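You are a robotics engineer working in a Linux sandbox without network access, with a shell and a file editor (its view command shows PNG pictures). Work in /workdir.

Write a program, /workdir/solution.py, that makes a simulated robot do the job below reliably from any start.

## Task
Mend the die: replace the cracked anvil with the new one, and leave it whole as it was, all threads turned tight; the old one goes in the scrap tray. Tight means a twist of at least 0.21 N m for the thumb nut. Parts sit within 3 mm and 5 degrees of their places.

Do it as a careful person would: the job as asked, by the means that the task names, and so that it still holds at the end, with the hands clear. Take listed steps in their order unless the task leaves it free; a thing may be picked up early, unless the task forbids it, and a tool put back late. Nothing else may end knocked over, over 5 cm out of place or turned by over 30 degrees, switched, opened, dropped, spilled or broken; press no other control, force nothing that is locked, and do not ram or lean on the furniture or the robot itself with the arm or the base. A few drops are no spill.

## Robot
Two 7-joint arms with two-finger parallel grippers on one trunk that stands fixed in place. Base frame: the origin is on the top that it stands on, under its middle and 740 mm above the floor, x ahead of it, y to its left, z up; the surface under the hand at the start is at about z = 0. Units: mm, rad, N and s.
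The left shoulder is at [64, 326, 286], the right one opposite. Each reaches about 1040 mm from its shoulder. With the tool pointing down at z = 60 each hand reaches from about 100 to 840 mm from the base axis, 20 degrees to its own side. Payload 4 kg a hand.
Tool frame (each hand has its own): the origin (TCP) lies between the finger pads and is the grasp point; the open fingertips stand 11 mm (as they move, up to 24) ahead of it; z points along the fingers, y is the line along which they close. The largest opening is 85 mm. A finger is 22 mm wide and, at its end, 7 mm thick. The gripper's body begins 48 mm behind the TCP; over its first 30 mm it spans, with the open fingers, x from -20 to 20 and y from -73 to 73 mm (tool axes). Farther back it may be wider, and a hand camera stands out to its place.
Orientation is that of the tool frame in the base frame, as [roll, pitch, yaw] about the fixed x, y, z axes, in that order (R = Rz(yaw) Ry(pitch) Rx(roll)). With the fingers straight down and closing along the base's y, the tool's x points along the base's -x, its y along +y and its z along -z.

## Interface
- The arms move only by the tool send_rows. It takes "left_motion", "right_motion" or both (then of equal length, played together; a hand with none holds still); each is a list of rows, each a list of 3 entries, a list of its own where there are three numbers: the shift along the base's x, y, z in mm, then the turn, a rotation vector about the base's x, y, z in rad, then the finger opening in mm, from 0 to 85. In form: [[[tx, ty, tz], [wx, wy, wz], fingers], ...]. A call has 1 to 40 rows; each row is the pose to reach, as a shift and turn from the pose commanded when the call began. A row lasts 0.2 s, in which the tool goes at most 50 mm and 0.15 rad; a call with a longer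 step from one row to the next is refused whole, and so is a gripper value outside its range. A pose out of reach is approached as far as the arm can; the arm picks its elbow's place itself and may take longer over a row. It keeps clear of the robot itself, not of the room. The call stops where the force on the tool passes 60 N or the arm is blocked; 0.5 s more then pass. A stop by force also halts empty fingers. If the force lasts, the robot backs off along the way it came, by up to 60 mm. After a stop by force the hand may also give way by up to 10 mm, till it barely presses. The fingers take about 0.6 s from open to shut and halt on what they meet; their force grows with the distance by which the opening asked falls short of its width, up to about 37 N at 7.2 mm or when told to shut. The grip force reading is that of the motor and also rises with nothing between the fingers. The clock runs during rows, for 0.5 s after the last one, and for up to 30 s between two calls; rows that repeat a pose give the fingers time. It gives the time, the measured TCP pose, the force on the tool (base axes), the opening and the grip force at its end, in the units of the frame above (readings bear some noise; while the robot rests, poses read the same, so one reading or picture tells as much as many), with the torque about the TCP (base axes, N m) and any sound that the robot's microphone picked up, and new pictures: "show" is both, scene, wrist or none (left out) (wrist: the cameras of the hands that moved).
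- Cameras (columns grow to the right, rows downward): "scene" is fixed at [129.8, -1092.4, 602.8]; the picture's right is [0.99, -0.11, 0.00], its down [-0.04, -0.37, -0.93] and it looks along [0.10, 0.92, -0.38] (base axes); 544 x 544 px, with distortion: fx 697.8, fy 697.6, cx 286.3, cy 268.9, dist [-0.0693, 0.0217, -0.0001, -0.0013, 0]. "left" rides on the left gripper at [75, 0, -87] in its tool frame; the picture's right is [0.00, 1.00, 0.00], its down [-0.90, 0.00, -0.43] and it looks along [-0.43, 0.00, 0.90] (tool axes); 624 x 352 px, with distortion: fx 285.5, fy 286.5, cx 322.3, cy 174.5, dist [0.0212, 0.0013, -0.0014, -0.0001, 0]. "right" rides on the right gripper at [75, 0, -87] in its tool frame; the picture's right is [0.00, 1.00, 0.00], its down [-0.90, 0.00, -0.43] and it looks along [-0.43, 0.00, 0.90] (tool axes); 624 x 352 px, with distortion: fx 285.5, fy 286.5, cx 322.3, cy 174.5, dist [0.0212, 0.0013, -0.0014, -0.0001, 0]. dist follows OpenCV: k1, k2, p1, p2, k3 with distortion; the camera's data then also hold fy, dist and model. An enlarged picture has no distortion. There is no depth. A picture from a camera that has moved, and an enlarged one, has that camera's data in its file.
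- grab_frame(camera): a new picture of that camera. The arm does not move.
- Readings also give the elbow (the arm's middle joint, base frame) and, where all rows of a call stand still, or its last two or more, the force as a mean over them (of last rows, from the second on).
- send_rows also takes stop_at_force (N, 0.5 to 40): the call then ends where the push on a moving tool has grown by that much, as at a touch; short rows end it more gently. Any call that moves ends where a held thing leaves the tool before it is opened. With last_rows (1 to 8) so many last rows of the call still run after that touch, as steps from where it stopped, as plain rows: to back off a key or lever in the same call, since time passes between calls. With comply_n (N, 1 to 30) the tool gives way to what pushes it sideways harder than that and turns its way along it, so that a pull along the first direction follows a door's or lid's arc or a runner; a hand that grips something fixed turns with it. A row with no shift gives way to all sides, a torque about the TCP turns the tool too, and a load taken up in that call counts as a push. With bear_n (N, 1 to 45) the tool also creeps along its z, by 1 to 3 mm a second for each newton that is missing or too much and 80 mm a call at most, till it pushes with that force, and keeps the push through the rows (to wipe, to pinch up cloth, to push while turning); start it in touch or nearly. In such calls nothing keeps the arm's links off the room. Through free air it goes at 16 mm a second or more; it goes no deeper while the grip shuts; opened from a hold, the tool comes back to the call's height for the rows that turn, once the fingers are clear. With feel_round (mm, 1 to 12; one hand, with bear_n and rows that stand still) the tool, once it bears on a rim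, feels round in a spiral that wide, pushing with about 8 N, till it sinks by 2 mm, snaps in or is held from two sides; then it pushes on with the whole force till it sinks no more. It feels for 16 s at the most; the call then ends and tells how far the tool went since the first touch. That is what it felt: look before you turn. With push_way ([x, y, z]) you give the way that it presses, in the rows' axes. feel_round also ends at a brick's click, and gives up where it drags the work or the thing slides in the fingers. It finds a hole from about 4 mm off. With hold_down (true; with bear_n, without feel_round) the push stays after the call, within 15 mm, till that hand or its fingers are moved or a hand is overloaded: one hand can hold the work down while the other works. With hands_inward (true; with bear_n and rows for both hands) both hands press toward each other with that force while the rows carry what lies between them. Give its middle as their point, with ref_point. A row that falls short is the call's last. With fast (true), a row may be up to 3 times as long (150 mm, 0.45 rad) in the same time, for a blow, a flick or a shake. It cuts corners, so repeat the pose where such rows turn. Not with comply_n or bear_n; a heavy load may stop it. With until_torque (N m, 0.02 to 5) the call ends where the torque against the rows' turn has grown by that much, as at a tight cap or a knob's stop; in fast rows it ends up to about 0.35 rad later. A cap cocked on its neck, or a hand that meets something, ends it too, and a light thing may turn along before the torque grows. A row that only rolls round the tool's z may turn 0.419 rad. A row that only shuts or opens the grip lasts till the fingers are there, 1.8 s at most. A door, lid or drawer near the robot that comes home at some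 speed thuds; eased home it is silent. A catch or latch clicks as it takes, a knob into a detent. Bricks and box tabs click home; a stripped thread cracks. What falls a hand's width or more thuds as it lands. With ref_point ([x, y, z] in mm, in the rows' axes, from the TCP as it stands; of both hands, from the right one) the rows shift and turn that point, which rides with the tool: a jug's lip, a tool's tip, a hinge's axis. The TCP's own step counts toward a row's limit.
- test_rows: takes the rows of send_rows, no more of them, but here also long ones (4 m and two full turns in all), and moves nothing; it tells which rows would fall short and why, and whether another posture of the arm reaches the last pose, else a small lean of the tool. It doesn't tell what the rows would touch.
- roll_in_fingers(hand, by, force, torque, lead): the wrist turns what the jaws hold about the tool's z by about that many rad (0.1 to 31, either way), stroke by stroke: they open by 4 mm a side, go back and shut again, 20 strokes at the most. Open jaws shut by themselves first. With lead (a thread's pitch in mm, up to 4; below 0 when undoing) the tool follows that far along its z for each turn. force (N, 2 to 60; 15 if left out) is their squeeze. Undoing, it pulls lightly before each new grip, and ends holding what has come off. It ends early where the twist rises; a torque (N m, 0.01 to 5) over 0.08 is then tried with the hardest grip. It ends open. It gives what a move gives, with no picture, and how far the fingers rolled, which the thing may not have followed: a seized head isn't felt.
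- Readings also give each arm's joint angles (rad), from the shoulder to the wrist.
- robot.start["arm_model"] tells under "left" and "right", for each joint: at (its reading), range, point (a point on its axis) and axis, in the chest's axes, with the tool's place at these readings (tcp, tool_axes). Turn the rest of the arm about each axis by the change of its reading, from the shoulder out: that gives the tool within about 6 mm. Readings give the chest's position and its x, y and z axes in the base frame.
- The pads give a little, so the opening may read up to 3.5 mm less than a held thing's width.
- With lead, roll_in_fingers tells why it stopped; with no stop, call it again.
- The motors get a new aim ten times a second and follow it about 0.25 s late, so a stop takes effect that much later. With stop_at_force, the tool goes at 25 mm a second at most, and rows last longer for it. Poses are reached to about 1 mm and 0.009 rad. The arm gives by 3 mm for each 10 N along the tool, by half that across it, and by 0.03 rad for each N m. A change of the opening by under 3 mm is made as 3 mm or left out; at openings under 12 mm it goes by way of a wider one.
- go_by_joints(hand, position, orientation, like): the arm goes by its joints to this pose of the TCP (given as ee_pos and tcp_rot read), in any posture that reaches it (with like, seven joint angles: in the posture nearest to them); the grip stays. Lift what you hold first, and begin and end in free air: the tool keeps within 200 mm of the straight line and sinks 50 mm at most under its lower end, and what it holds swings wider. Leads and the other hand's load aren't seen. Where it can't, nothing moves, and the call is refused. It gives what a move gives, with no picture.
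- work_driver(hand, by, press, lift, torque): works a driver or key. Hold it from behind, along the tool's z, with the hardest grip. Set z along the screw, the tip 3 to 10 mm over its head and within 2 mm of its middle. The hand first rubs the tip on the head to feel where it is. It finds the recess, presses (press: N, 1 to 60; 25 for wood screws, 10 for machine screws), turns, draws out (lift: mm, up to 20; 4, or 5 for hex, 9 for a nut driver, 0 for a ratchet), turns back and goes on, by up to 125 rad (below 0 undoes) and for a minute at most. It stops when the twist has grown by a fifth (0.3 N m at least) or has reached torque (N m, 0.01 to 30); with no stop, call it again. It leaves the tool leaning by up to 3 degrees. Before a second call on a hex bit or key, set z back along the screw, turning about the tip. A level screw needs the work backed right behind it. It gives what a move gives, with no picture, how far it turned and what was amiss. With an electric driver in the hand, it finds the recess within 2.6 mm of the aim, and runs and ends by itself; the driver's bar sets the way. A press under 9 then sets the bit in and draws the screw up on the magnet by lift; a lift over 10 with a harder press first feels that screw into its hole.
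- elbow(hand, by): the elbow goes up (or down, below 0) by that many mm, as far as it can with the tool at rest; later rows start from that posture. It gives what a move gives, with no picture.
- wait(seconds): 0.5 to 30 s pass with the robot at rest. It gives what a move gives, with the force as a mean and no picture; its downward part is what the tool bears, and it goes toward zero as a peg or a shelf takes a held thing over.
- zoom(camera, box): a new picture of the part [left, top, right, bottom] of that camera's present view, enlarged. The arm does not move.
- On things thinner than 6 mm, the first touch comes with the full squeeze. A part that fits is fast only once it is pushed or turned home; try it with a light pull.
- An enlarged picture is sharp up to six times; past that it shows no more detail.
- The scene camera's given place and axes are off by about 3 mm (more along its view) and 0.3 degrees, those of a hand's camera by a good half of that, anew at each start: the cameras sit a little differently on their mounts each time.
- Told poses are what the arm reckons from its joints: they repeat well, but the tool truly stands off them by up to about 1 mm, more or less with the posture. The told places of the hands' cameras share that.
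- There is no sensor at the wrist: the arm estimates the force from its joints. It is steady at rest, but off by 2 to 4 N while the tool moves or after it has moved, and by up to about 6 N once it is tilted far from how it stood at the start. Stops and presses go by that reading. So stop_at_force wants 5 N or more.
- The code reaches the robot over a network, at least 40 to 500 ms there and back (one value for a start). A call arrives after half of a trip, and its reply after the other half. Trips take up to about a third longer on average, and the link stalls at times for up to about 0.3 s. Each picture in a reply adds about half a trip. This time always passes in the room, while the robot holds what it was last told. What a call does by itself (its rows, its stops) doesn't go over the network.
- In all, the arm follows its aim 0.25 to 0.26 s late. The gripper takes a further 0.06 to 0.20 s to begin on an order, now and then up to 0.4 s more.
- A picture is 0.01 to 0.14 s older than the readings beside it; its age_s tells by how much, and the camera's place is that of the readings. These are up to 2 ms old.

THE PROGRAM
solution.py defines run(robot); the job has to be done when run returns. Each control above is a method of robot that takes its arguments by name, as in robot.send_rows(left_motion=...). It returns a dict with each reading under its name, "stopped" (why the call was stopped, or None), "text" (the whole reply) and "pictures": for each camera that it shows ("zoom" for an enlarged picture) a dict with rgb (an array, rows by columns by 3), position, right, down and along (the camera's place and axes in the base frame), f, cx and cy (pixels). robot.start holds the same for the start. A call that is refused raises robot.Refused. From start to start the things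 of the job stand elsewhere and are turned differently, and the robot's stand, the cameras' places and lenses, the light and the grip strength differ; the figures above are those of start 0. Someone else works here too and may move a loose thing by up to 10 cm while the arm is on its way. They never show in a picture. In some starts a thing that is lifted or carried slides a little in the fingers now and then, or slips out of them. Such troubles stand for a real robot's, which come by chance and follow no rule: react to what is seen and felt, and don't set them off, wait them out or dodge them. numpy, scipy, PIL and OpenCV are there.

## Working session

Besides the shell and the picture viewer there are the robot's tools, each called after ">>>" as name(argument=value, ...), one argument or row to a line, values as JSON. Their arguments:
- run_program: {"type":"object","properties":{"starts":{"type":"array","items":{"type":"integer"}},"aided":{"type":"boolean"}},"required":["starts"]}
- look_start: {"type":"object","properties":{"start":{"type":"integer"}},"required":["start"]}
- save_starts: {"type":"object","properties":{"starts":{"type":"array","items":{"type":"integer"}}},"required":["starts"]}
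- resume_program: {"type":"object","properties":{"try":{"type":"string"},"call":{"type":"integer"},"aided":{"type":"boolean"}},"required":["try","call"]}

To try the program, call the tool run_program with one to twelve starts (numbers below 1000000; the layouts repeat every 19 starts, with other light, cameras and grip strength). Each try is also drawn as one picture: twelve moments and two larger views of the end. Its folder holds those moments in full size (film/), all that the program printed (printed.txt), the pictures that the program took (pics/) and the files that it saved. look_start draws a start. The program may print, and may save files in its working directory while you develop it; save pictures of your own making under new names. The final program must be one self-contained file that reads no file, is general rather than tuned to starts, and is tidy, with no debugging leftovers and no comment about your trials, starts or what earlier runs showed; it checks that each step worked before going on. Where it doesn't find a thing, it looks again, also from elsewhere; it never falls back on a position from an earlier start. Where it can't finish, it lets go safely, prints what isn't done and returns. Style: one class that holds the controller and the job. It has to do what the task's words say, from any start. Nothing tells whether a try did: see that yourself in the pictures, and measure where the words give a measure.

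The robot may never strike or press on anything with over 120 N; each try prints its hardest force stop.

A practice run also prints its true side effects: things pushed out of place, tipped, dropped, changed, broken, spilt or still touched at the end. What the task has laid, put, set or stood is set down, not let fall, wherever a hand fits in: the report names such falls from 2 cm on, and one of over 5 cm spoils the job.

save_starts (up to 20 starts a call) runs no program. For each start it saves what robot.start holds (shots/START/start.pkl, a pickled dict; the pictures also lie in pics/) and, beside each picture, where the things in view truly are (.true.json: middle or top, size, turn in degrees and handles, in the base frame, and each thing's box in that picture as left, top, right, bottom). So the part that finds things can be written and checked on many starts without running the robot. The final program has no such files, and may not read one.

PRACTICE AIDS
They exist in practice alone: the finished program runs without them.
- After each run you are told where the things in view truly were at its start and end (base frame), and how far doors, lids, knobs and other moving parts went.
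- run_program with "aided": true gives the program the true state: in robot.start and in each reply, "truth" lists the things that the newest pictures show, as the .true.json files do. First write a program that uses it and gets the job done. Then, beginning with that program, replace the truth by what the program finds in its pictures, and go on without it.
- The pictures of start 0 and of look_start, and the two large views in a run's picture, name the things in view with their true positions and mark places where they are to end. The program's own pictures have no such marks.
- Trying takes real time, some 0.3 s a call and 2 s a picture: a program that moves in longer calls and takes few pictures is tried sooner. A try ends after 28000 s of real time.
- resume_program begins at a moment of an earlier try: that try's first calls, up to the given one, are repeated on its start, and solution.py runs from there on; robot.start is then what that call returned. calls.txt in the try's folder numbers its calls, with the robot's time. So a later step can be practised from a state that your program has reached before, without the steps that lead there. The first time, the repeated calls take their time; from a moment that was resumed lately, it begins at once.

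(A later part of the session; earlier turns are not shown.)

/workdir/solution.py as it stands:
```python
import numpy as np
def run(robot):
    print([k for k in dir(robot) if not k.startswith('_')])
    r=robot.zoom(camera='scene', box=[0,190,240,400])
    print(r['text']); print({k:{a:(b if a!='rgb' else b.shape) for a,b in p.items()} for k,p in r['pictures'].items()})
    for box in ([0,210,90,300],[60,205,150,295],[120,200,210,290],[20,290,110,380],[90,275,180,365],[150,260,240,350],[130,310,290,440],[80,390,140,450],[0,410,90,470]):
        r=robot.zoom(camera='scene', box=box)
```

View /tmp/m1.png

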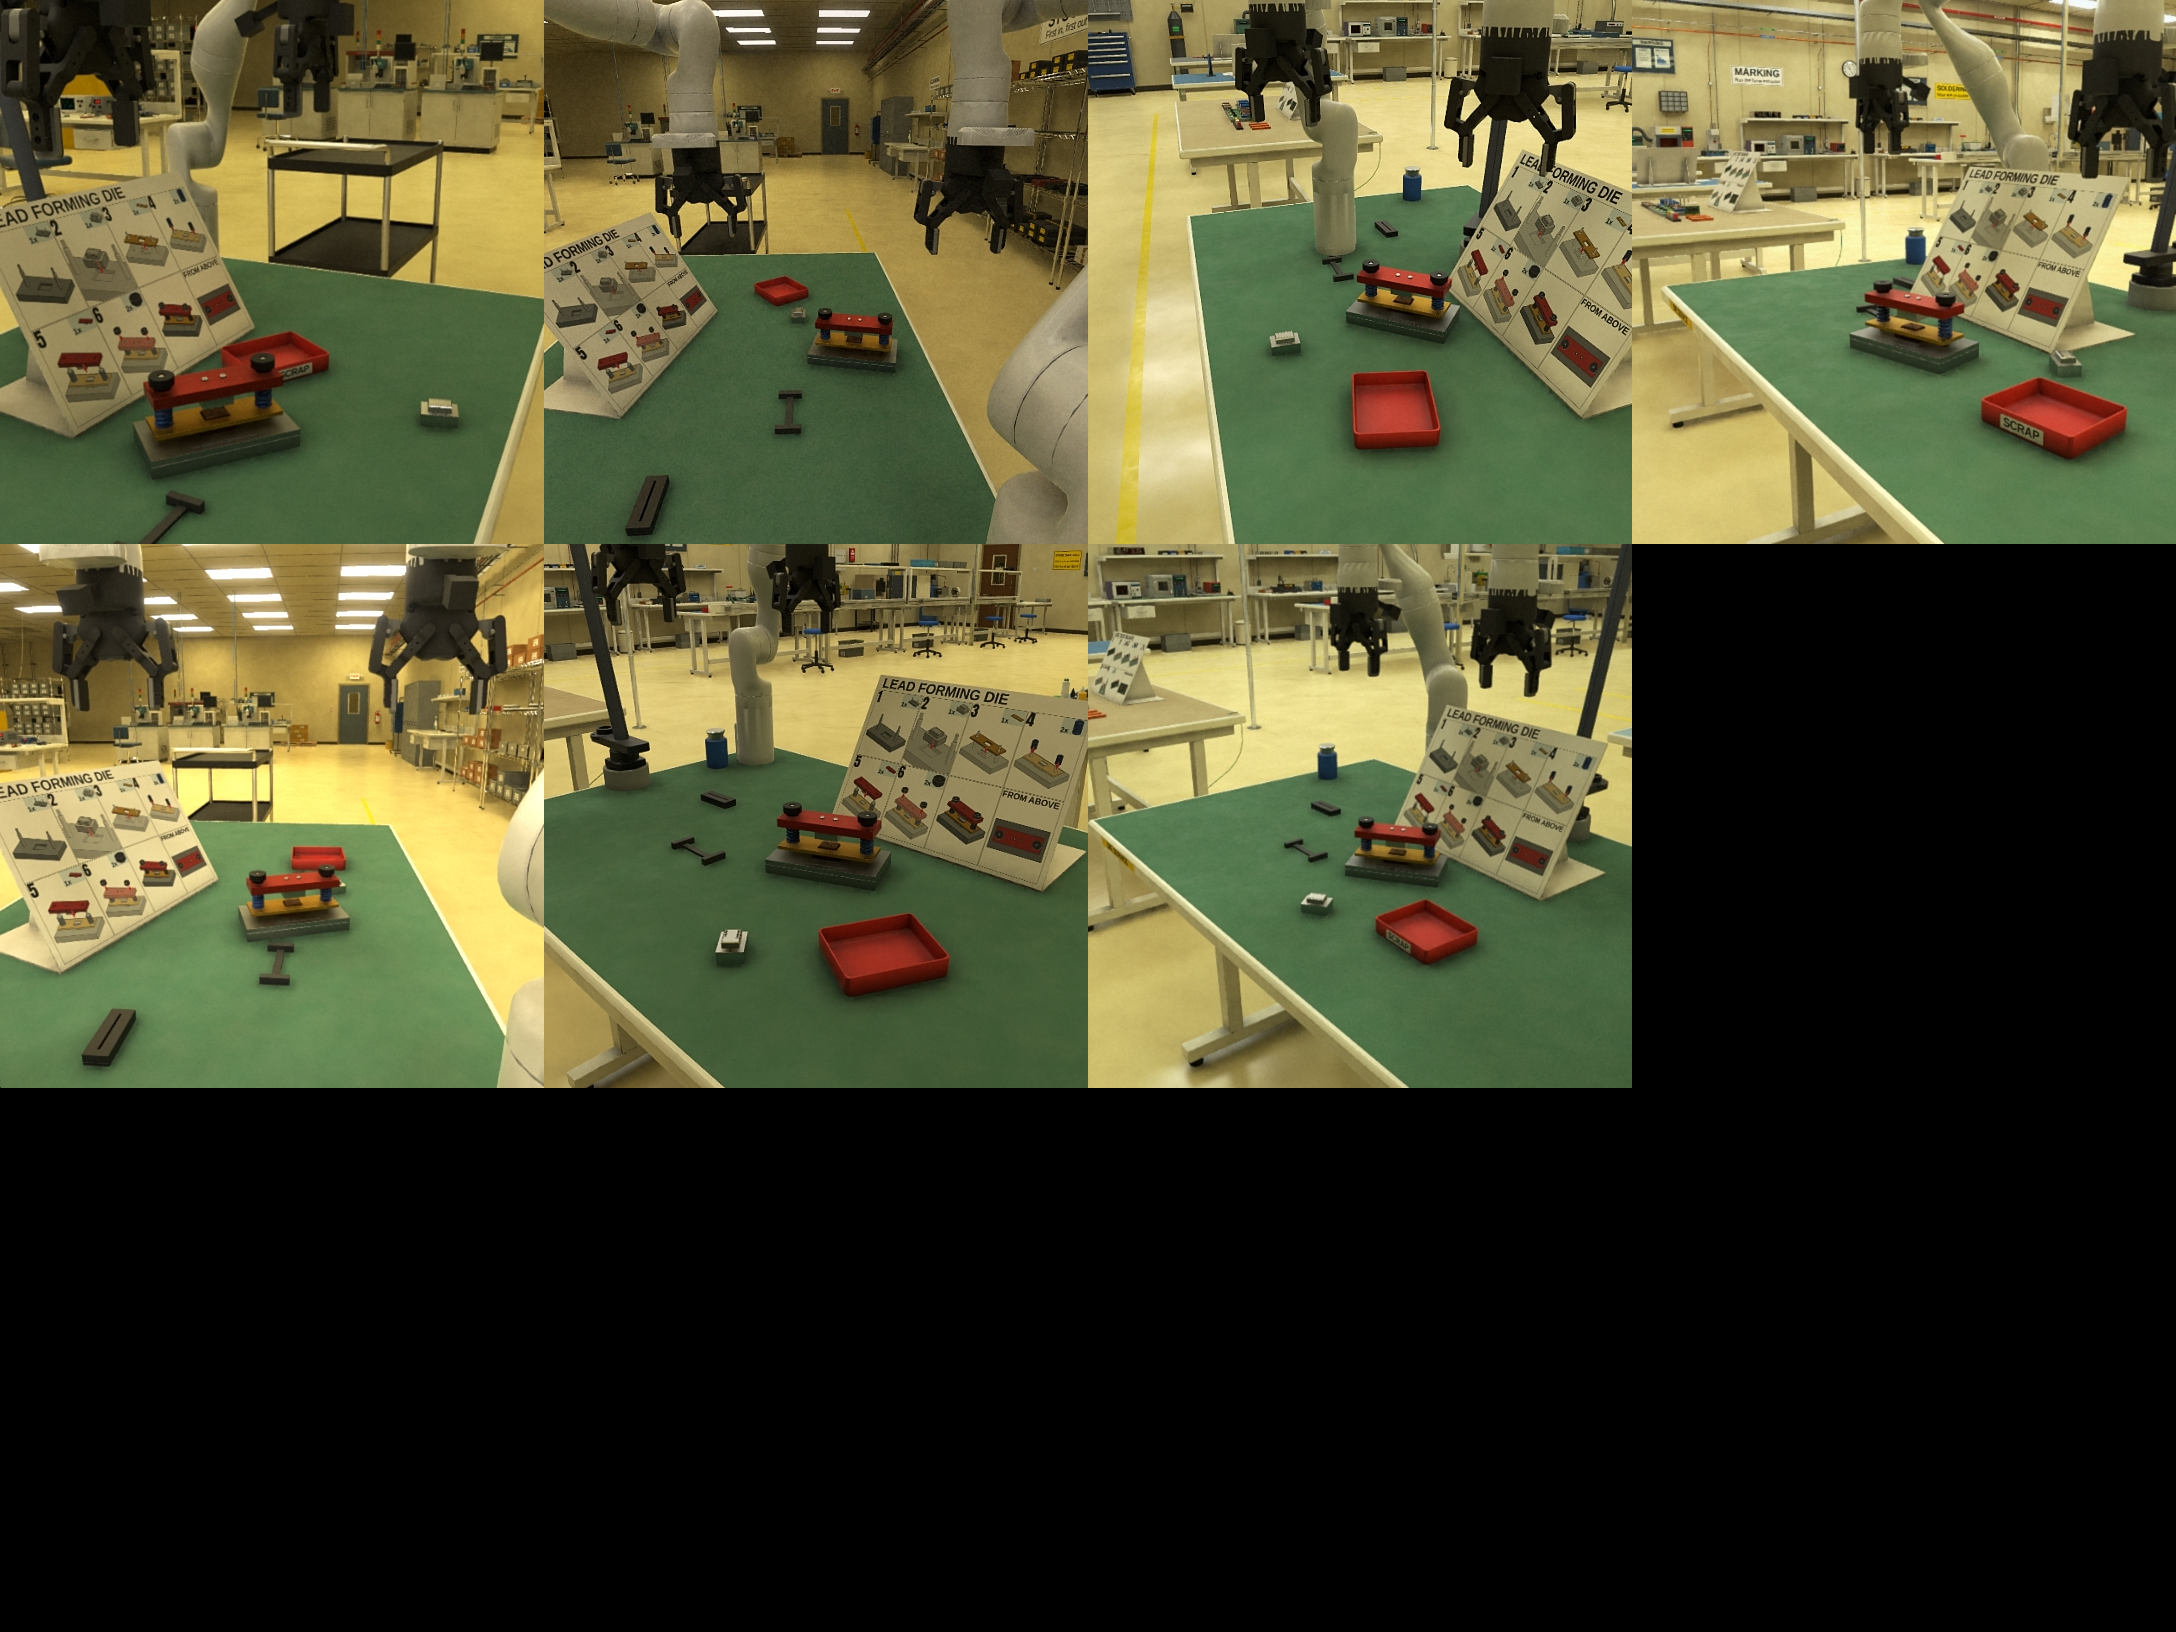

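>>> run_program(
  starts=[1],
  aided=true,
)

```text
start 1: the program ran to its end; ended at 2 s after 10 calls; force stops 0; side effects: none; picture: runs/002_start1/film.png
truly, at the start (base frame, mm): die shoe middle [540.0, -41.0, 50.0], turned 67.0 degrees; anvil middle [527.0, -180.0, 14.0], turned -8.0 degrees; stripper plate middle [540.0, -41.0, 37.0], turned 67.0 degrees; die spring middle [516.0, -98.0, 56.0], turned 67.0 degrees; die spring middle [564.0, 17.0, 56.0], turned 67.0 degrees; punch plate middle [540.0, -41.0, 71.0], turned 67.0 degrees; thumb nut middle [516.0, -98.0, 94.0], turned 67.0 degrees; thumb nut middle [564.0, 17.0, 94.0], turned 67.0 degrees; cracked anvil middle [540.0, -41.0, 29.0], turned 67.0 degrees; scrap tray inside top [558.0, 151.0, 4.0], turned 91.0 degrees; scrap tray middle [558.0, 151.0, 14.0], turned 91.0 degrees; die leaflet middle [209.0, -13.0, 133.0], turned 106.0 degrees; stripper rest middle [505.0, -270.0, 6.0], turned 90.0 degrees
truly, at the end (base frame, mm): die shoe middle [540.0, -41.0, 50.0], turned 67.0 degrees; anvil middle [527.0, -180.0, 14.0], turned -8.0 degrees; stripper plate middle [540.0, -41.0, 37.0], turned 67.0 degrees; die spring middle [516.0, -98.0, 56.0], turned 67.0 degrees; die spring middle [564.0, 17.0, 56.0], turned 67.0 degrees; punch plate middle [540.0, -41.0, 71.0], turned 67.0 degrees; thumb nut middle [516.0, -98.0, 94.0], turned 67.0 degrees; thumb nut middle [564.0, 17.0, 94.0], turned 67.0 degrees; cracked anvil middle [540.0, -41.0, 29.0], turned 67.0 degrees; scrap tray inside top [558.0, 151.0, 4.0], turned 91.0 degrees; scrap tray middle [558.0, 151.0, 14.0], turned 91.0 degrees; die leaflet middle [209.0, -13.0, 133.0], turned 106.0 degrees; stripper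 rest middle [505.0, -270.0, 6.0], turned 90.0 degrees
['Refused', 'start']
2.22 times; it has an f, cx and cy of its own
{'zoom': {'position': array([1170. , -453.1,  338.4]), 'right': array([0.6619, 0.7496, 0.    ]), 'down': array([ 0.1421, -0.1255, -0.9819]), 'along': array([-0.736 ,  0.6499, -0.1896]), 'f': 1274.9, 'cx': 646.8, 'cy': 212.5, 'age_s': 0.051, 'rgb': (544, 544, 3)}}
```

```bash
cd /workdir; ls runs/002_start1 runs/002_start1/pics; cat runs/002_start1/calls.txt; python3 -c "
from PIL import Image
import glob
f=sorted(glob.glob('runs/002_start1/pics/*zoom*.png'));print(f)
W=Image.new('RGB',(544*3,544*2))
for i,p in enumerate(f[1:7]): W.paste(Image.open(p),((i%3)*544,(i//3)*544))
W.save('/tmp/a.png')
W=Image.new('RGB',(544*2,544*2))
for i,p in enumerate([f[0]]+f[7:]): W.paste(Image.open(p),((i%2)*544,(i//2)*544))
W.save('/tmp/b.png')
"
```

```text
runs/002_start1:
calls.txt
film
film.png
pics
printed.txt
solution.py

runs/002_start1/pics:
000_left.json
000_left.png
000_right.json
000_right.png
000_scene.json
000_scene.png
001_zoom.json
001_zoom.png
002_zoom.json
002_zoom.png
003_zoom.json
003_zoom.png
004_zoom.json
004_zoom.png
005_zoom.json
005_zoom.png
006_zoom.json
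006_zoom.png
007_zoom.json
007_zoom.png
008_zoom.json
008_zoom.png
009_zoom.json
009_zoom.png
010_zoom.json
010_zoom.png
1 0.1 s zoom
2 0.2 s zoom
3 0.4 s zoom
4 0.6 s zoom
5 0.7 s zoom
6 0.9 s zoom
7 1.0 s zoom
8 1.2 s zoom
9 1.4 s zoom
10 1.5 s zoom
['runs/002_start1/pics/001_zoom.png', 'runs/002_start1/pics/002_zoom.png', 'runs/002_start1/pics/003_zoom.png', 'runs/002_start1/pics/004_zoom.png', 'runs/002_start1/pics/005_zoom.png', 'runs/002_start1/pics/006_zoom.png', 'runs/002_start1/pics/007_zoom.png', 'runs/002_start1/pics/008_zoom.png', 'runs/002_start1/pics/009_zoom.png', 'runs/002_start1/pics/010_zoom.png']
```

View /tmp/a.png

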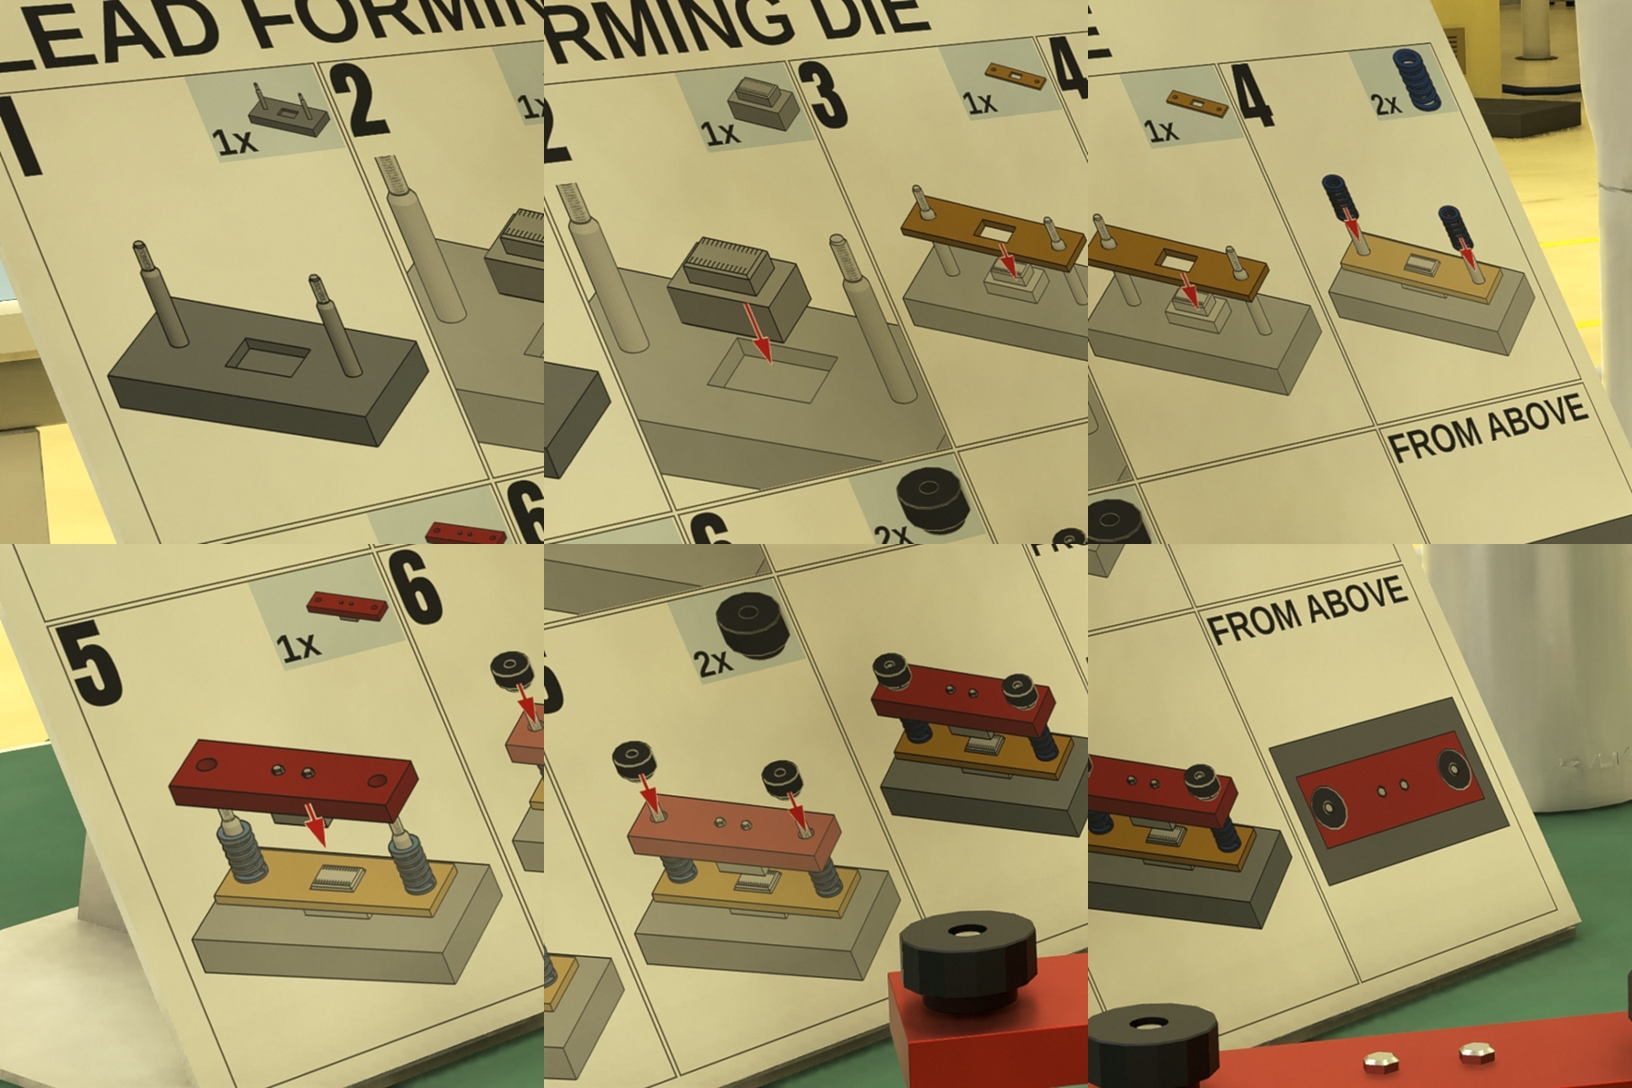

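View /tmp/b.png

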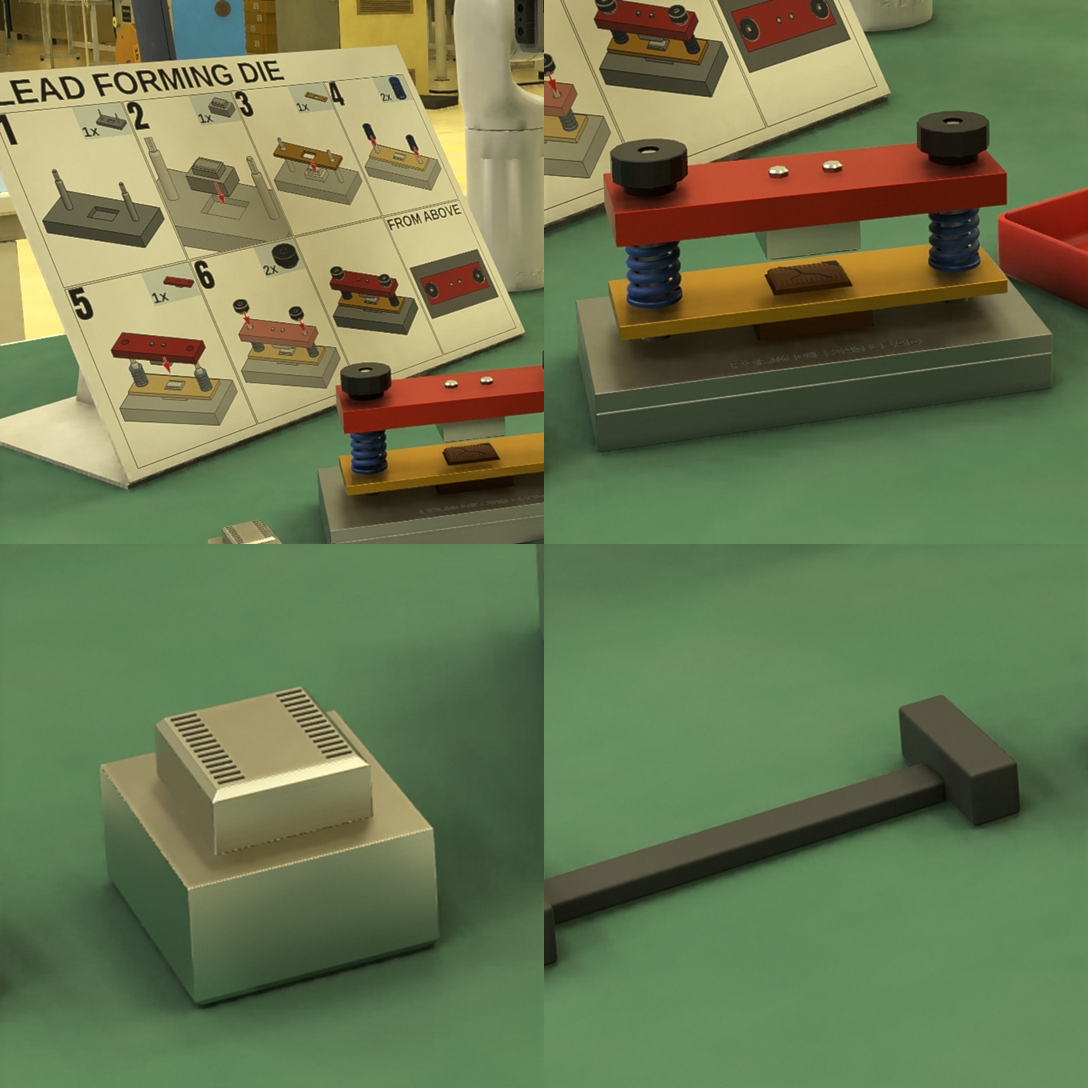

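```bash
cd /workdir; mkdir -p dev; cat > dev/base.py <<'E'
import numpy as np, cv2, pickle
from scipy.spatial.transform import Rotation as Rot
def down(yaw):
    return Rot.from_euler('xyz',[np.pi,0,yaw]).as_matrix()
class B:
    def __init__(s,robot,hand='right'):
        s.r=robot; s.last=robot.start; s.h=hand; s.truth=robot.start.get('truth')
    def pos(s): return np.array(s.last[s.h+'_ee_pos'])
    def R(s): return Rot.from_euler('xyz',s.last[s.h+'_tcp_rot']).as_matrix()
    def yaw(s): return s.last[s.h+'_tcp_rot'][2]
    def gap(s): return s.last[s.h+'_finger_gap']
    def call(s,name,quiet=False,**k):
        r=getattr(s.r,name)(**k)
        if s.h+'_ee_pos' in r: s.last=r
        if r.get('truth'): s.truth=r['truth']
        if not quiet:
            h=s.h
            extra=[l for l in r['text'].split('\n') if not l.startswith(('left_','right_','chest','time_s'))]
            if h+'_ee_pos' in r: print(name,r['time_s'],r[h+'_ee_pos'],r[h+'_tcp_rot'],'F',r[h+'_ft_force'],'T',r[h+'_ft_torque'],'g',r[h+'_finger_gap'],r[h+'_finger_force'],'q7',r[h+'_joint angles'][6],extra)
            else: print(name,extra)
        return r
    def move(s,p=None,yaw=None,g=None,step=40,d=None,dyaw=None,hold=0,R=None,**k):
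        if g is not None: s.g=g
        if not hasattr(s,'g'): s.g=min(85,s.gap())
        dp=np.zeros(3) if p is None else np.array(p)-s.pos()
        if d is not None: dp=np.array(d,float)
        w=np.zeros(3)
        if yaw is not None: w=Rot.from_matrix(down(yaw)@s.R().T).as_rotvec()
        if R is not None: w=Rot.from_matrix(R@s.R().T).as_rotvec()
        if dyaw is not None: w=np.array([0,0,dyaw])
        n=int(max(1,np.ceil(np.linalg.norm(dp)/step),np.ceil(np.linalg.norm(w)/0.14)))
        rows=[[list(dp*(i+1)/n),list(w*(i+1)/n),s.g] for i in range(n)]
        rows+=[rows[-1]]*hold
        return s.call('send_rows',**{s.h+'_motion':rows},**k)
    def grab(s,cam=None): return s.call('grab_frame',quiet=True,camera=cam or s.h)
    def zoom(s,box,cam=None): return s.call('zoom',quiet=True,camera=cam or s.h,box=list(map(int,box)))
    def things(s,name=None):
        t=s.truth
        if isinstance(t,dict): t=t['things']
        return [x for x in t if name is None or x['name']==name]
    def show(s,*names):
        for t in s.things():
            if not names or t['name'] in names: print('   ',t['name'],t.get('centre',t.get('top')),t['yaw'],t.get('tilt'),t.get('foot_top_z'))
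E
cat > dev/e.py <<'E'
def run(robot):
    b=B(robot)
    print(robot.start['truth'])
    import os; print(os.getcwd(), os.listdir('.'))
    c=np.array([540,-41,0.]); a=np.radians(67)
    y=a+np.pi/2
    b.move([540,-41,330],y); b.move([540,-41,330],y)
    b.move([540,-41,160],y); b.move([540,-41,160],y); b.move([540,-41,160],y)
    r=b.grab(); print(r.keys()); print(r['text']); print(r['truth'])
    b.zoom([160,90,480,270])
    b.move([516,-98,130],y,g=50); b.move([516,-98,130],y)
    b.grab(); b.zoom([240,150,400,240])
    b.move([516,-98,103],y,g=50); b.move([516,-98,103],y)
    b.grab(); b.zoom([240,200,400,290])
    b.move(g=0)
    b.grab(); b.zoom([240,200,400,290]); b.zoom([130,310,290,440],'scene')
    b.show('thumb nut')
    r=b.call('roll_in_fingers',hand='right',by=-6.28,force=30,lead=-1.5)
    b.zoom([130,310,290,440],'scene'); b.grab(); b.show('thumb nut','punch plate')
E
cat dev/base.py dev/e.py > solution.py
```

```text
(no output)
```

>>> run_program(
  starts=[1],
  aided=true,
)

```text
start 1: the program ran to its end; ended at 57 s after 22 calls; force stops 0; side effects: none; picture: runs/003_start1/film.png
truly, at the start (base frame, mm): die shoe middle [540.0, -41.0, 50.0], turned 67.0 degrees; anvil middle [527.0, -180.0, 14.0], turned -8.0 degrees; stripper plate middle [540.0, -41.0, 37.0], turned 67.0 degrees; die spring middle [516.0, -98.0, 56.0], turned 67.0 degrees; die spring middle [564.0, 17.0, 56.0], turned 67.0 degrees; punch plate middle [540.0, -41.0, 71.0], turned 67.0 degrees; thumb nut middle [516.0, -98.0, 94.0], turned 67.0 degrees; thumb nut middle [564.0, 17.0, 94.0], turned 67.0 degrees; cracked anvil middle [540.0, -41.0, 29.0], turned 67.0 degrees; scrap tray inside top [558.0, 151.0, 4.0], turned 91.0 degrees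; scrap tray middle [558.0, 151.0, 14.0], turned 91.0 degrees; die leaflet middle [209.0, -13.0, 133.0], turned 106.0 degrees; stripper rest middle [505.0, -270.0, 6.0], turned 90.0 degrees
truly, at the end (base frame, mm): die shoe middle [540.0, -41.0, 50.0], turned 67.0 degrees; anvil middle [527.0, -180.0, 14.0], turned -8.0 degrees; stripper plate middle [540.0, -41.0, 37.0], turned 67.0 degrees; die spring middle [516.0, -98.0, 56.0], turned 67.0 degrees; die spring middle [564.0, 17.0, 56.0], turned 67.0 degrees; punch plate middle [540.0, -41.0, 71.0], turned 67.0 degrees; thumb nut middle [516.0, -98.0, 95.0], turned 48.0 degrees; thumb nut middle [564.0, 17.0, 94.0], turned 67.0 degrees; cracked anvil middle [540.0, -41.0, 30.0], turned 67.0 degrees; scrap tray inside top [558.0, 151.0, 4.0], turned 91.0 degrees; stripper rest middle [505.0, -270.0, 6.0], turned 90.0 degrees; scrap tray middle [558.0, 151.0, 14.0], turned 91.0 degrees; die leaflet middle [209.0, -13.0, 133.0], turned 106.0 degrees
'yaw': 67.0, 'tilt': 0, 'foot_top_z': [40.0, 72.0]}, {'name': 'punch plate', 'centre': [540.0, -41.0, 71.0], 'size': [156.0, 50.0, 30.0], 'yaw': 67.0, 'tilt': 0, 'foot_top_z': [56.0, 86.0]}, {'name': 'thumb nut', 'centre': [516.0, -98.0, 94.0], 'size': [30.0, 29.0, 16.0], 'yaw': 67.0, 'tilt': 0, 'foot_top_z': [86.0, 102.0]}, {'name': 'thumb nut', 'centre': [564.0, 17.0, 94.0], 'size': [30.0, 29.0, 16.0], 'yaw': 67.0, 'tilt': 0, 'foot_top_z': [86.0, 102.0]}, {'name': 'cracked anvil', 'centre': [540.0, -41.0, 29.0], 'size': [46.0, 34.0, 27.0], 'yaw': 67.0, 'tilt': 0, 'foot_top_z': [16.0, 43.0]}, {'name': 'scrap tray inside', 'top': [558.0, 151.0, 4.0], 'size': [116.0, 96.0], 'yaw': 91.0}, {'name': 'scrap tray', 'centre': [558.0, 151.0, 14.0], 'size': [130.0, 110.0, 28.0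], 'yaw': 91.0, 'tilt': 0, 'foot_top_z': [0.0, 28.0]}, {'name': 'stripper rest', 'centre': [505.0, -270.0, 6.0], 'size': [100.0, 42.0, 12.0], 'yaw': 90.0, 'tilt': 0, 'foot_top_z': [0.0, 12.0]}, {'name': 'die leaflet', 'centre': [209.0, -13.0, 133.0], 'size': [420.0, 193.0, 265.0], 'yaw': 106.0, 'tilt': 0, 'foot_top_z': [0.0, 265.0]}]
send_rows 6.9 [515.4, -97.9, 129.5] [3.135, 0.002, 2.744] F [1.4, -2.1, 2.0] T [0.29, 0.28, 0.18] g 50.4 0.1 q7 1.95 ["right joints allow a turn about the tool's z of: [6.109, -1.571]"]
send_rows 7.7 [517.1, -97.6, 130.0] [-3.138, -0.002, 2.733] F [0.2, 1.2, -0.8] T [-0.24, 0.17, 0.03] g 50.4 0.1 q7 1.944 ["right joints allow a turn about the tool's z of: [6.109, -1.571]"]
send_rows 8.8 [516.5, -97.8, 106.1] [3.14, 0.0, 2.744] F [0.2, -0.2, 5.8] T [0.27, 0.0, -0.03] g 50.8 0.5 q7 1.934 ["right joints allow a turn about the tool's z of: [6.109, -1.571]"]
send_rows 9.6 [517.1, -96.3, 105.1] [3.131, 0.002, 2.744] F [0.7, 1.6, 10.1] T [0.3, -0.08, -0.03] g 51.2 2.6 q7 1.934 ["right joints allow a turn about the tool's z of: [6.109, -1.571]"]
send_rows 11.1 [516.6, -97.4, 109.4] [3.136, 0.002, 2.739] F [-0.4, 1.0, 16.2] T [-0.15, 0.46, -0.02] g 30.0 44.8 q7 1.932 ["right joints allow a turn about the tool's z of: [6.109, -1.571]"]
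    thumb nut [516.0, -98.0, 94.0] 67.0 0 [86.0, 102.0]
    thumb nut [564.0, 17.0, 94.0] 67.0 0 [86.0, 102.0]
roll_in_fingers 56.4 [515.6, -96.8, 110.6] [-3.14, 0.007, 2.732] F [2.3, -1.0, -0.4] T [0.33, 0.31, 0.07] g 44.4 0.1 q7 1.868 ['fingers rolled: -6.283', 'strokes: 4']
    punch plate [540.0, -41.0, 71.0] 67.0 0 [56.0, 86.0]
    thumb nut [516.0, -98.0, 95.0] 48.0 0 [87.0, 103.0]
    thumb nut [564.0, 17.0, 94.0] 67.0 0 [86.0, 102.0]
```

```bash
cd /workdir; cut -c1-260 runs/003_start1/printed.txt | head -12; cat runs/003_start1/calls.txt | tr '\n' ';'; ls runs/003_start1/pics | grep png | tr '\n' ' '
cat > dev/mont.py <<'E'
import sys,glob
from PIL import Image, ImageDraw
def mont(files,out,cols=2,scale=1.0):
    ims=[Image.open(f).convert('RGB') for f in files]
    ims=[i.resize((int(i.width*scale),int(i.height*scale)),Image.LANCZOS) for i in ims]
    w=max(i.width for i in ims); rows=[ims[k:k+cols] for k in range(0,len(ims),cols)]
    H=sum(max(i.height for i in r) for r in rows)
    W=Image.new('RGB',(w*cols,H)); y=0;n=0
    for r in rows:
        for k,i in enumerate(r):
            ImageDraw.Draw(i).text((3,3),files[n].split('/')[-1][:-4],fill=(255,0,255)); n+=1
            W.paste(i,(k*w,y))
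        y+=max(i.height for i in r)
    W.save(out)
if __name__=='__main__':
    run=sorted(glob.glob(f'/workdir/runs/{sys.argv[1]}*'))[-1]
    cols=int(sys.argv[2]); sc=float(sys.argv[3])
    fs=[]
    for a in sys.argv[4:]:
        fs+=sorted(glob.glob(f'{run}/pics/{a}*.png')) if not a.startswith('film') else sorted(glob.glob(f'{run}/{a}*'))
    mont(fs,'/tmp/a.png',cols,sc)
E
python3 dev/mont.py 003 2 1 001 002 003 004 005 006 007 008
```

```text
[{'name': 'die shoe', 'centre': [540.0, -41.0, 50.0], 'size': [180.0, 96.0, 100.0], 'yaw': 67.0, 'tilt': 0, 'foot_top_z': [0.0, 101.0]}, {'name': 'anvil', 'centre': [527.0, -180.0, 14.0], 'size': [46.0, 34.0, 27.0], 'yaw': -8.0, 'tilt': 0, 'foot_top_z': [0.0, 
/workdir/runs/003_start1 ['.link', 'solution.py', 'printed.txt', 'pics']
send_rows 1.5 [539.5, -40.3, 329.4] [-3.138, -0.002, 2.735] F [-0.1, -2.3, 0.2] T [0.08, 0.02, 0.01] g 85.2 0.1 q7 2.002 ["right joints allow a turn about the tool's z of: [5.585, -1.222]"]
send_rows 2.3 [540.2, -41.7, 331.1] [3.135, 0.002, 2.745] F [1.1, 0.8, -0.2] T [-0.37, 0.24, -0.12] g 85.2 0.1 q7 2.014 ["right joints allow a turn about the tool's z of: [5.585, -1.222]"]
send_rows 3.9 [540.2, -41.2, 159.6] [-3.14, -0.002, 2.743] F [0.9, 0.2, -0.7] T [0.07, 0.24, 0.07] g 85.2 0.1 q7 1.93 ["right joints allow a turn about the tool's z of: [5.934, -1.396]"]
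send_rows 4.8 [540.1, -41.3, 159.6] [-3.14, -0.002, 2.743] F [1.0, 0.3, -0.9] T [0.03, 0.24, 0.09] g 85.2 0.0 q7 1.93 ["right joints allow a turn about the tool's z of: [5.934, -1.396]"]
send_rows 5.5 [539.4, -40.5, 160.8] [-3.138, 0.007, 2.735] F [0.7, 0.0, 0.5] T [0.14, 0.19, -0.05] g 85.2 0.2 q7 1.915 ["right joints allow a turn about the tool's z of: [5.934, -1.396]"]
dict_keys(['stopped', 'text', 'taken', 'truth', 'pictures'])
taken
[{'name': 'die shoe', 'centre': [540.0, -41.0, 50.0], 'size': [180.0, 96.0, 100.0], 'yaw': 67.0, 'tilt': 0, 'foot_top_z': [0.0, 101.0]}, {'name': 'anvil', 'centre': [527.0, -180.0, 14.0], 'size': [46.0, 34.0, 27.0], 'yaw': -8.0, 'tilt': 0, 'foot_top_z': [0.0, 
send_rows 6.9 [515.4, -97.9, 129.5] [3.135, 0.002, 2.744] F [1.4, -2.1, 2.0] T [0.29, 0.28, 0.18] g 50.4 0.1 q7 1.95 ["right joints allow a turn about the tool's z of: [6.109, -1.571]"]
send_rows 7.7 [517.1, -97.6, 130.0] [-3.138, -0.002, 2.733] F [0.2, 1.2, -0.8] T [-0.24, 0.17, 0.03] g 50.4 0.1 q7 1.944 ["right joints allow a turn about the tool's z of: [6.109, -1.571]"]
1 1.5 s send_rows;2 2.3 s send_rows;3 3.9 s send_rows;4 4.8 s send_rows;5 5.5 s send_rows;6 5.7 s grab_frame;7 5.8 s zoom;8 6.9 s send_rows;9 7.7 s send_rows;10 7.8 s grab_frame;11 8.0 s zoom;12 8.8 s send_rows;13 9.6 s send_rows;14 9.7 s grab_frame;15 9.9 s zoom;16 11.1 s send_rows;17 11.2 s grab_frame;18 11.4 s zoom;19 11.6 s zoom;20 56.4 s roll_in_fingers;21 56.5 s zoom;22 56.6 s grab_frame;000_left.png 000_right.png 000_scene.png 007_right.png 008_zoom.png 011_right.png 012_zoom.png 015_right.png 016_zoom.png 019_right.png 020_zoom.png 021_zoom.png 024_zoom.png 025_right.png 
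```

View /tmp/a.png

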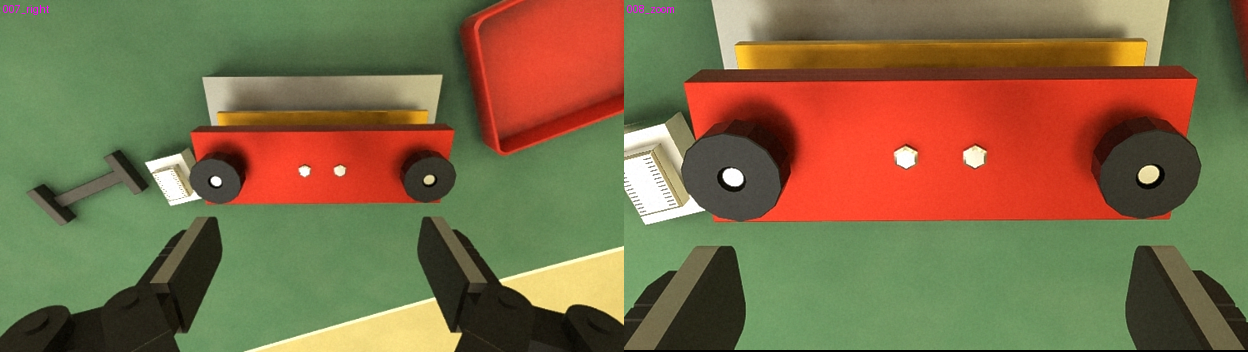

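```bash
cd /workdir; python3 dev/mont.py 003 2 1 011 012 019 020 021 024
```

```text
(no output)
```

View /tmp/a.png

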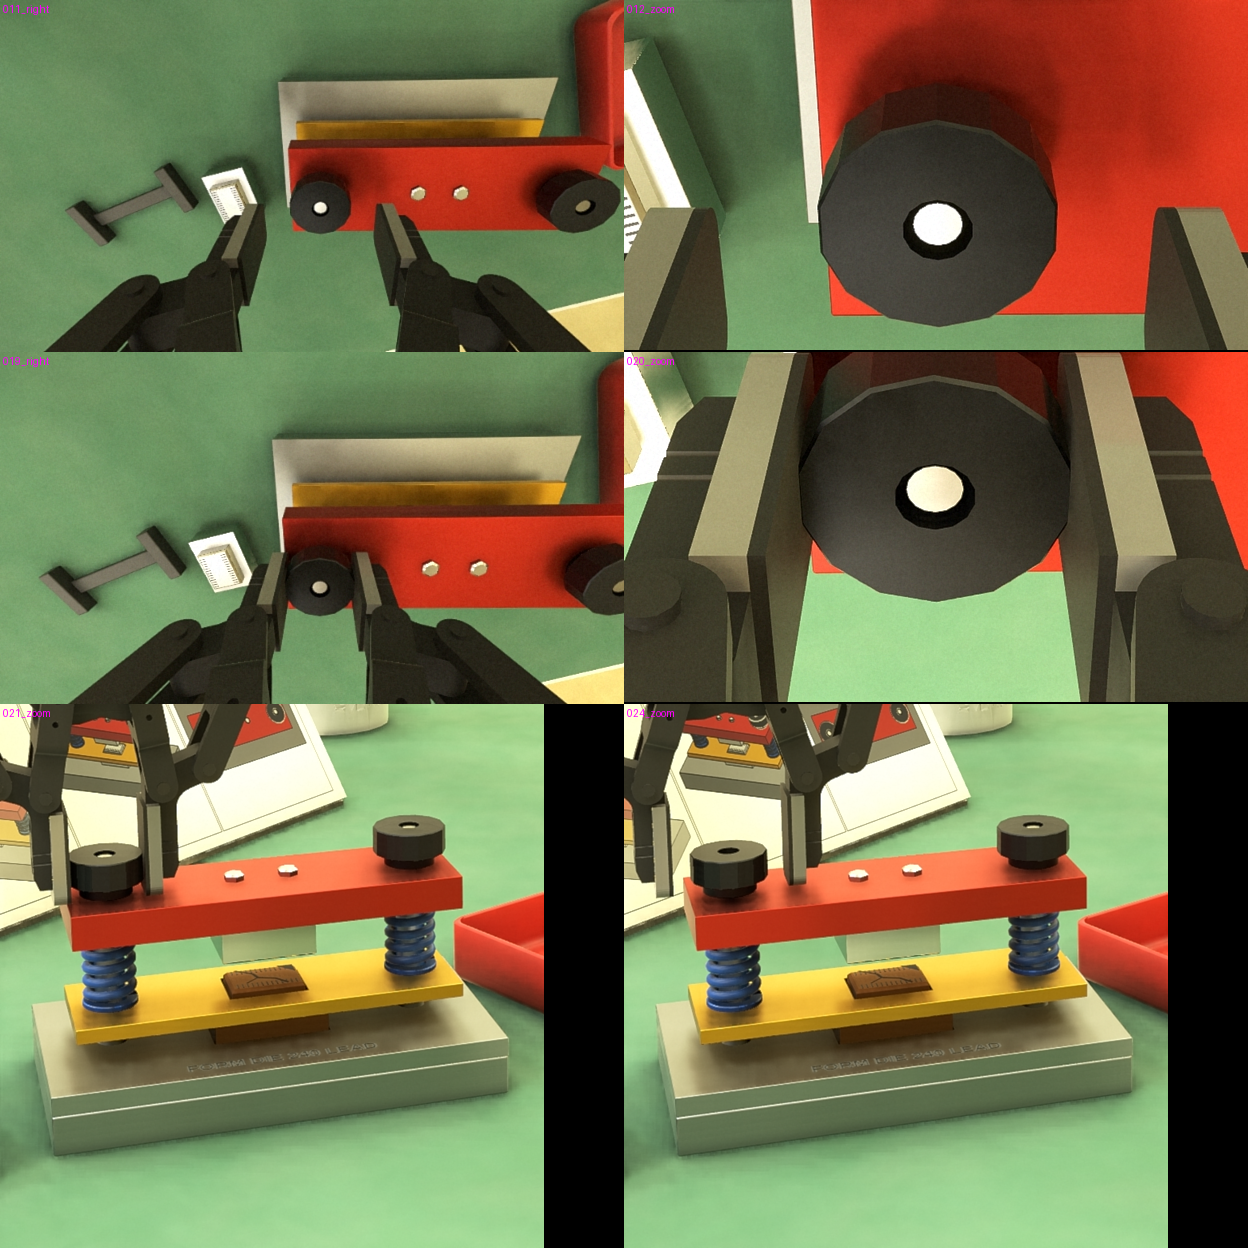

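```bash
cd /workdir; sed -i "s/if not l.startswith(('left_','right_','chest','time_s'))/if not l.startswith(('left','right','chest','time_s'))/" dev/base.py; cat > dev/e.py <<'E'
def run(robot):
    b=B(robot)
    b.call('wait',seconds=0.5)
    b.move(d=[0,0,1],g=44)
    for i in range(6):
        r=b.call('roll_in_fingers',hand='right',by=-12.56,force=30,lead=-1.5)
        b.zoom([130,310,290,440],'scene'); b.show('thumb nut')
        if b.gap()<33: break
    print(r['text']); print(r.keys())
    b.zoom([240,200,400,290])
    b.move(d=[0,0,30],g=0)
    b.zoom([240,200,400,290])
    b.zoom([130,290,220,380],'scene'); b.show('thumb nut')
E
cat dev/base.py dev/e.py > solution.py
```

```text
(no output)
```

>>> resume_program(
  try="003_start1",
  call=20,
  aided=true,
)

```text
start 1: the program ran to its end; ended at 236 s after 12 calls; force stops 0; side effects: die nut0 is still touched; picture: runs/004_start1/film.png
truly, at the start (base frame, mm): die shoe middle [540.0, -41.0, 50.0], turned 67.0 degrees; anvil middle [527.0, -180.0, 14.0], turned -8.0 degrees; stripper plate middle [540.0, -41.0, 37.0], turned 67.0 degrees; die spring middle [516.0, -98.0, 56.0], turned 67.0 degrees; die spring middle [564.0, 17.0, 56.0], turned 67.0 degrees; punch plate middle [540.0, -41.0, 71.0], turned 67.0 degrees; thumb nut middle [516.0, -98.0, 94.0], turned 67.0 degrees; thumb nut middle [564.0, 17.0, 94.0], turned 67.0 degrees; cracked anvil middle [540.0, -41.0, 29.0], turned 67.0 degrees; scrap tray inside top [558.0, 151.0, 4.0], turned 91.0 degrees; scrap tray middle [558.0, 151.0, 14.0], turned 91.0 degrees; die leaflet middle [209.0, -13.0, 133.0], turned 106.0 degrees; stripper rest middle [505.0, -270.0, 6.0], turned 90.0 degrees
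truly, at the end (base frame, mm): die shoe middle [540.0, -41.0, 50.0], turned 67.0 degrees; anvil middle [527.0, -180.0, 14.0], turned -8.0 degrees; stripper plate middle [540.0, -41.0, 37.0], turned 67.0 degrees; die spring middle [516.0, -98.0, 56.0], turned 67.0 degrees; die spring middle [564.0, 17.0, 56.0], turned 67.0 degrees; punch plate middle [540.0, -41.0, 71.0], turned 67.0 degrees; thumb nut middle [516.0, -98.0, 137.0], turned 117.0 degrees; thumb nut middle [564.0, 17.0, 94.0], turned 67.0 degrees; cracked anvil middle [540.0, -41.0, 30.0], turned 67.0 degrees; scrap tray inside top [558.0, 151.0, 4.0], turned 91.0 degrees; stripper rest middle [505.0, -270.0, 6.0], turned 90.0 degrees; scrap tray middle [558.0, 151.0, 14.0], turned 91.0 degrees; die leaflet middle [209.0, -13.0, 133.0], turned 106.0 degrees
4, 0.32, 0.08] g 44.4 0.0 q7 1.868 []
send_rows 58.3 [515.3, -96.5, 111.5] [-3.14, 0.007, 2.731] F [1.7, -1.3, -0.1] T [0.42, 0.22, 0.04] g 44.4 0.1 q7 1.868 []
roll_in_fingers 127.3 [515.6, -97.3, 114.2] [3.129, 0.012, 2.716] F [0.9, 1.8, 0.5] T [-0.25, 0.28, -0.04] g 42.4 0.0 q7 1.819 ['fingers rolled: -12.566', 'strokes: 5']
    thumb nut [516.0, -98.0, 98.0] 47.0 0 [90.0, 106.0]
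    thumb nut [564.0, 17.0, 94.0] 67.0 0 [86.0, 102.0]
roll_in_fingers 197.6 [515.5, -97.1, 116.6] [3.129, 0.012, 2.714] F [3.2, -0.5, 1.2] T [0.05, 0.61, -0.02] g 42.4 0.1 q7 1.806 ['fingers rolled: -12.566', 'strokes: 5']
    thumb nut [516.0, -98.0, 100.0] 48.0 0 [92.0, 108.0]
    thumb nut [564.0, 17.0, 94.0] 67.0 0 [86.0, 102.0]
roll_in_fingers 234.4 [515.9, -97.2, 123.6] [3.14, 0.014, -2.351] F [2.7, -0.1, -1.1] T [0.06, 0.5, -0.22] g 28.4 44.8 q7 2.861 ['fingers rolled: -7.505', 'strokes: 3', 'stopped: it has come off its thread and is still held']
    thumb nut [516.0, -98.0, 107.0] 117.0 1 [99.0, 115.0]
    thumb nut [564.0, 17.0, 94.0] 67.0 0 [86.0, 102.0]
time_s: 234.4
left_ee_pos: [441.0, 130.1, 290.7]
left_tcp_rot: [3.142, 0.0, -3.14]
left_ft_force: [-0.4, -0.1, -0.3]
left_ft_torque: [-0.03, -0.07, 0.26]
left_finger_gap: 85.2
left_finger_force: 0.1
left_joint angles: [0.024, 0.382, -0.656, 1.524, 0.237, 1.316, 2.435]
left_elbow: [213.0, 332.8, 678.0]
right_ee_pos: [515.9, -97.2, 123.6]
right_tcp_rot: [3.14, 0.014, -2.351]
right_ft_force: [2.7, -0.1, -1.1]
right_ft_torque: [0.06, 0.5, -0.22]
right_finger_gap: 28.4
right_finger_force: 44.8
right_joint angles: [-0.056, 0.878, -0.965, 1.534, 0.77, 1.131, 2.861]
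right_elbow: [379.3, -356.1, 559.0]
chest position: [0.0, 0.1, 285.8]
chest axes: [[1.0, 0.0, 0.0], [0.0, 1.0, 0.0], [0.0, 0.0, 1.0]]
fingers rolled: -7.505
strokes: 3
stopped: it has come off its thread and is still held
dict_keys(['stopped', 'text', 'time_s', 'left_ee_pos', 'left_tcp_rot', 'left_ft_force', 'left_ft_torque', 'left_finger_gap', 'left_finger_force', 'left_joint angles', 'left_elbow', 'right_ee_pos', 'right_tcp_rot', 'right_ft_force', 'right_ft_torque', 'right_finger_gap', 'right_finger_force', 'right_joint angles', 'right_elbow', 'chest position', 'chest axes', 'fingers rolled', 'strokes', 'truth', 'pictures'])
send_rows 235.5 [515.6, -97.2, 154.5] [3.14, 0.016, -2.351] F [0.0, -0.8, -1.9] T [0.21, 0.13, -0.26] g 28.4 44.7 q7 2.89 []
    thumb nut [516.0, -98.0, 137.0] 117.0 1 [129.0, 146.0]
    thumb nut [564.0, 17.0, 94.0] 67.0 0 [86.0, 102.0]
```

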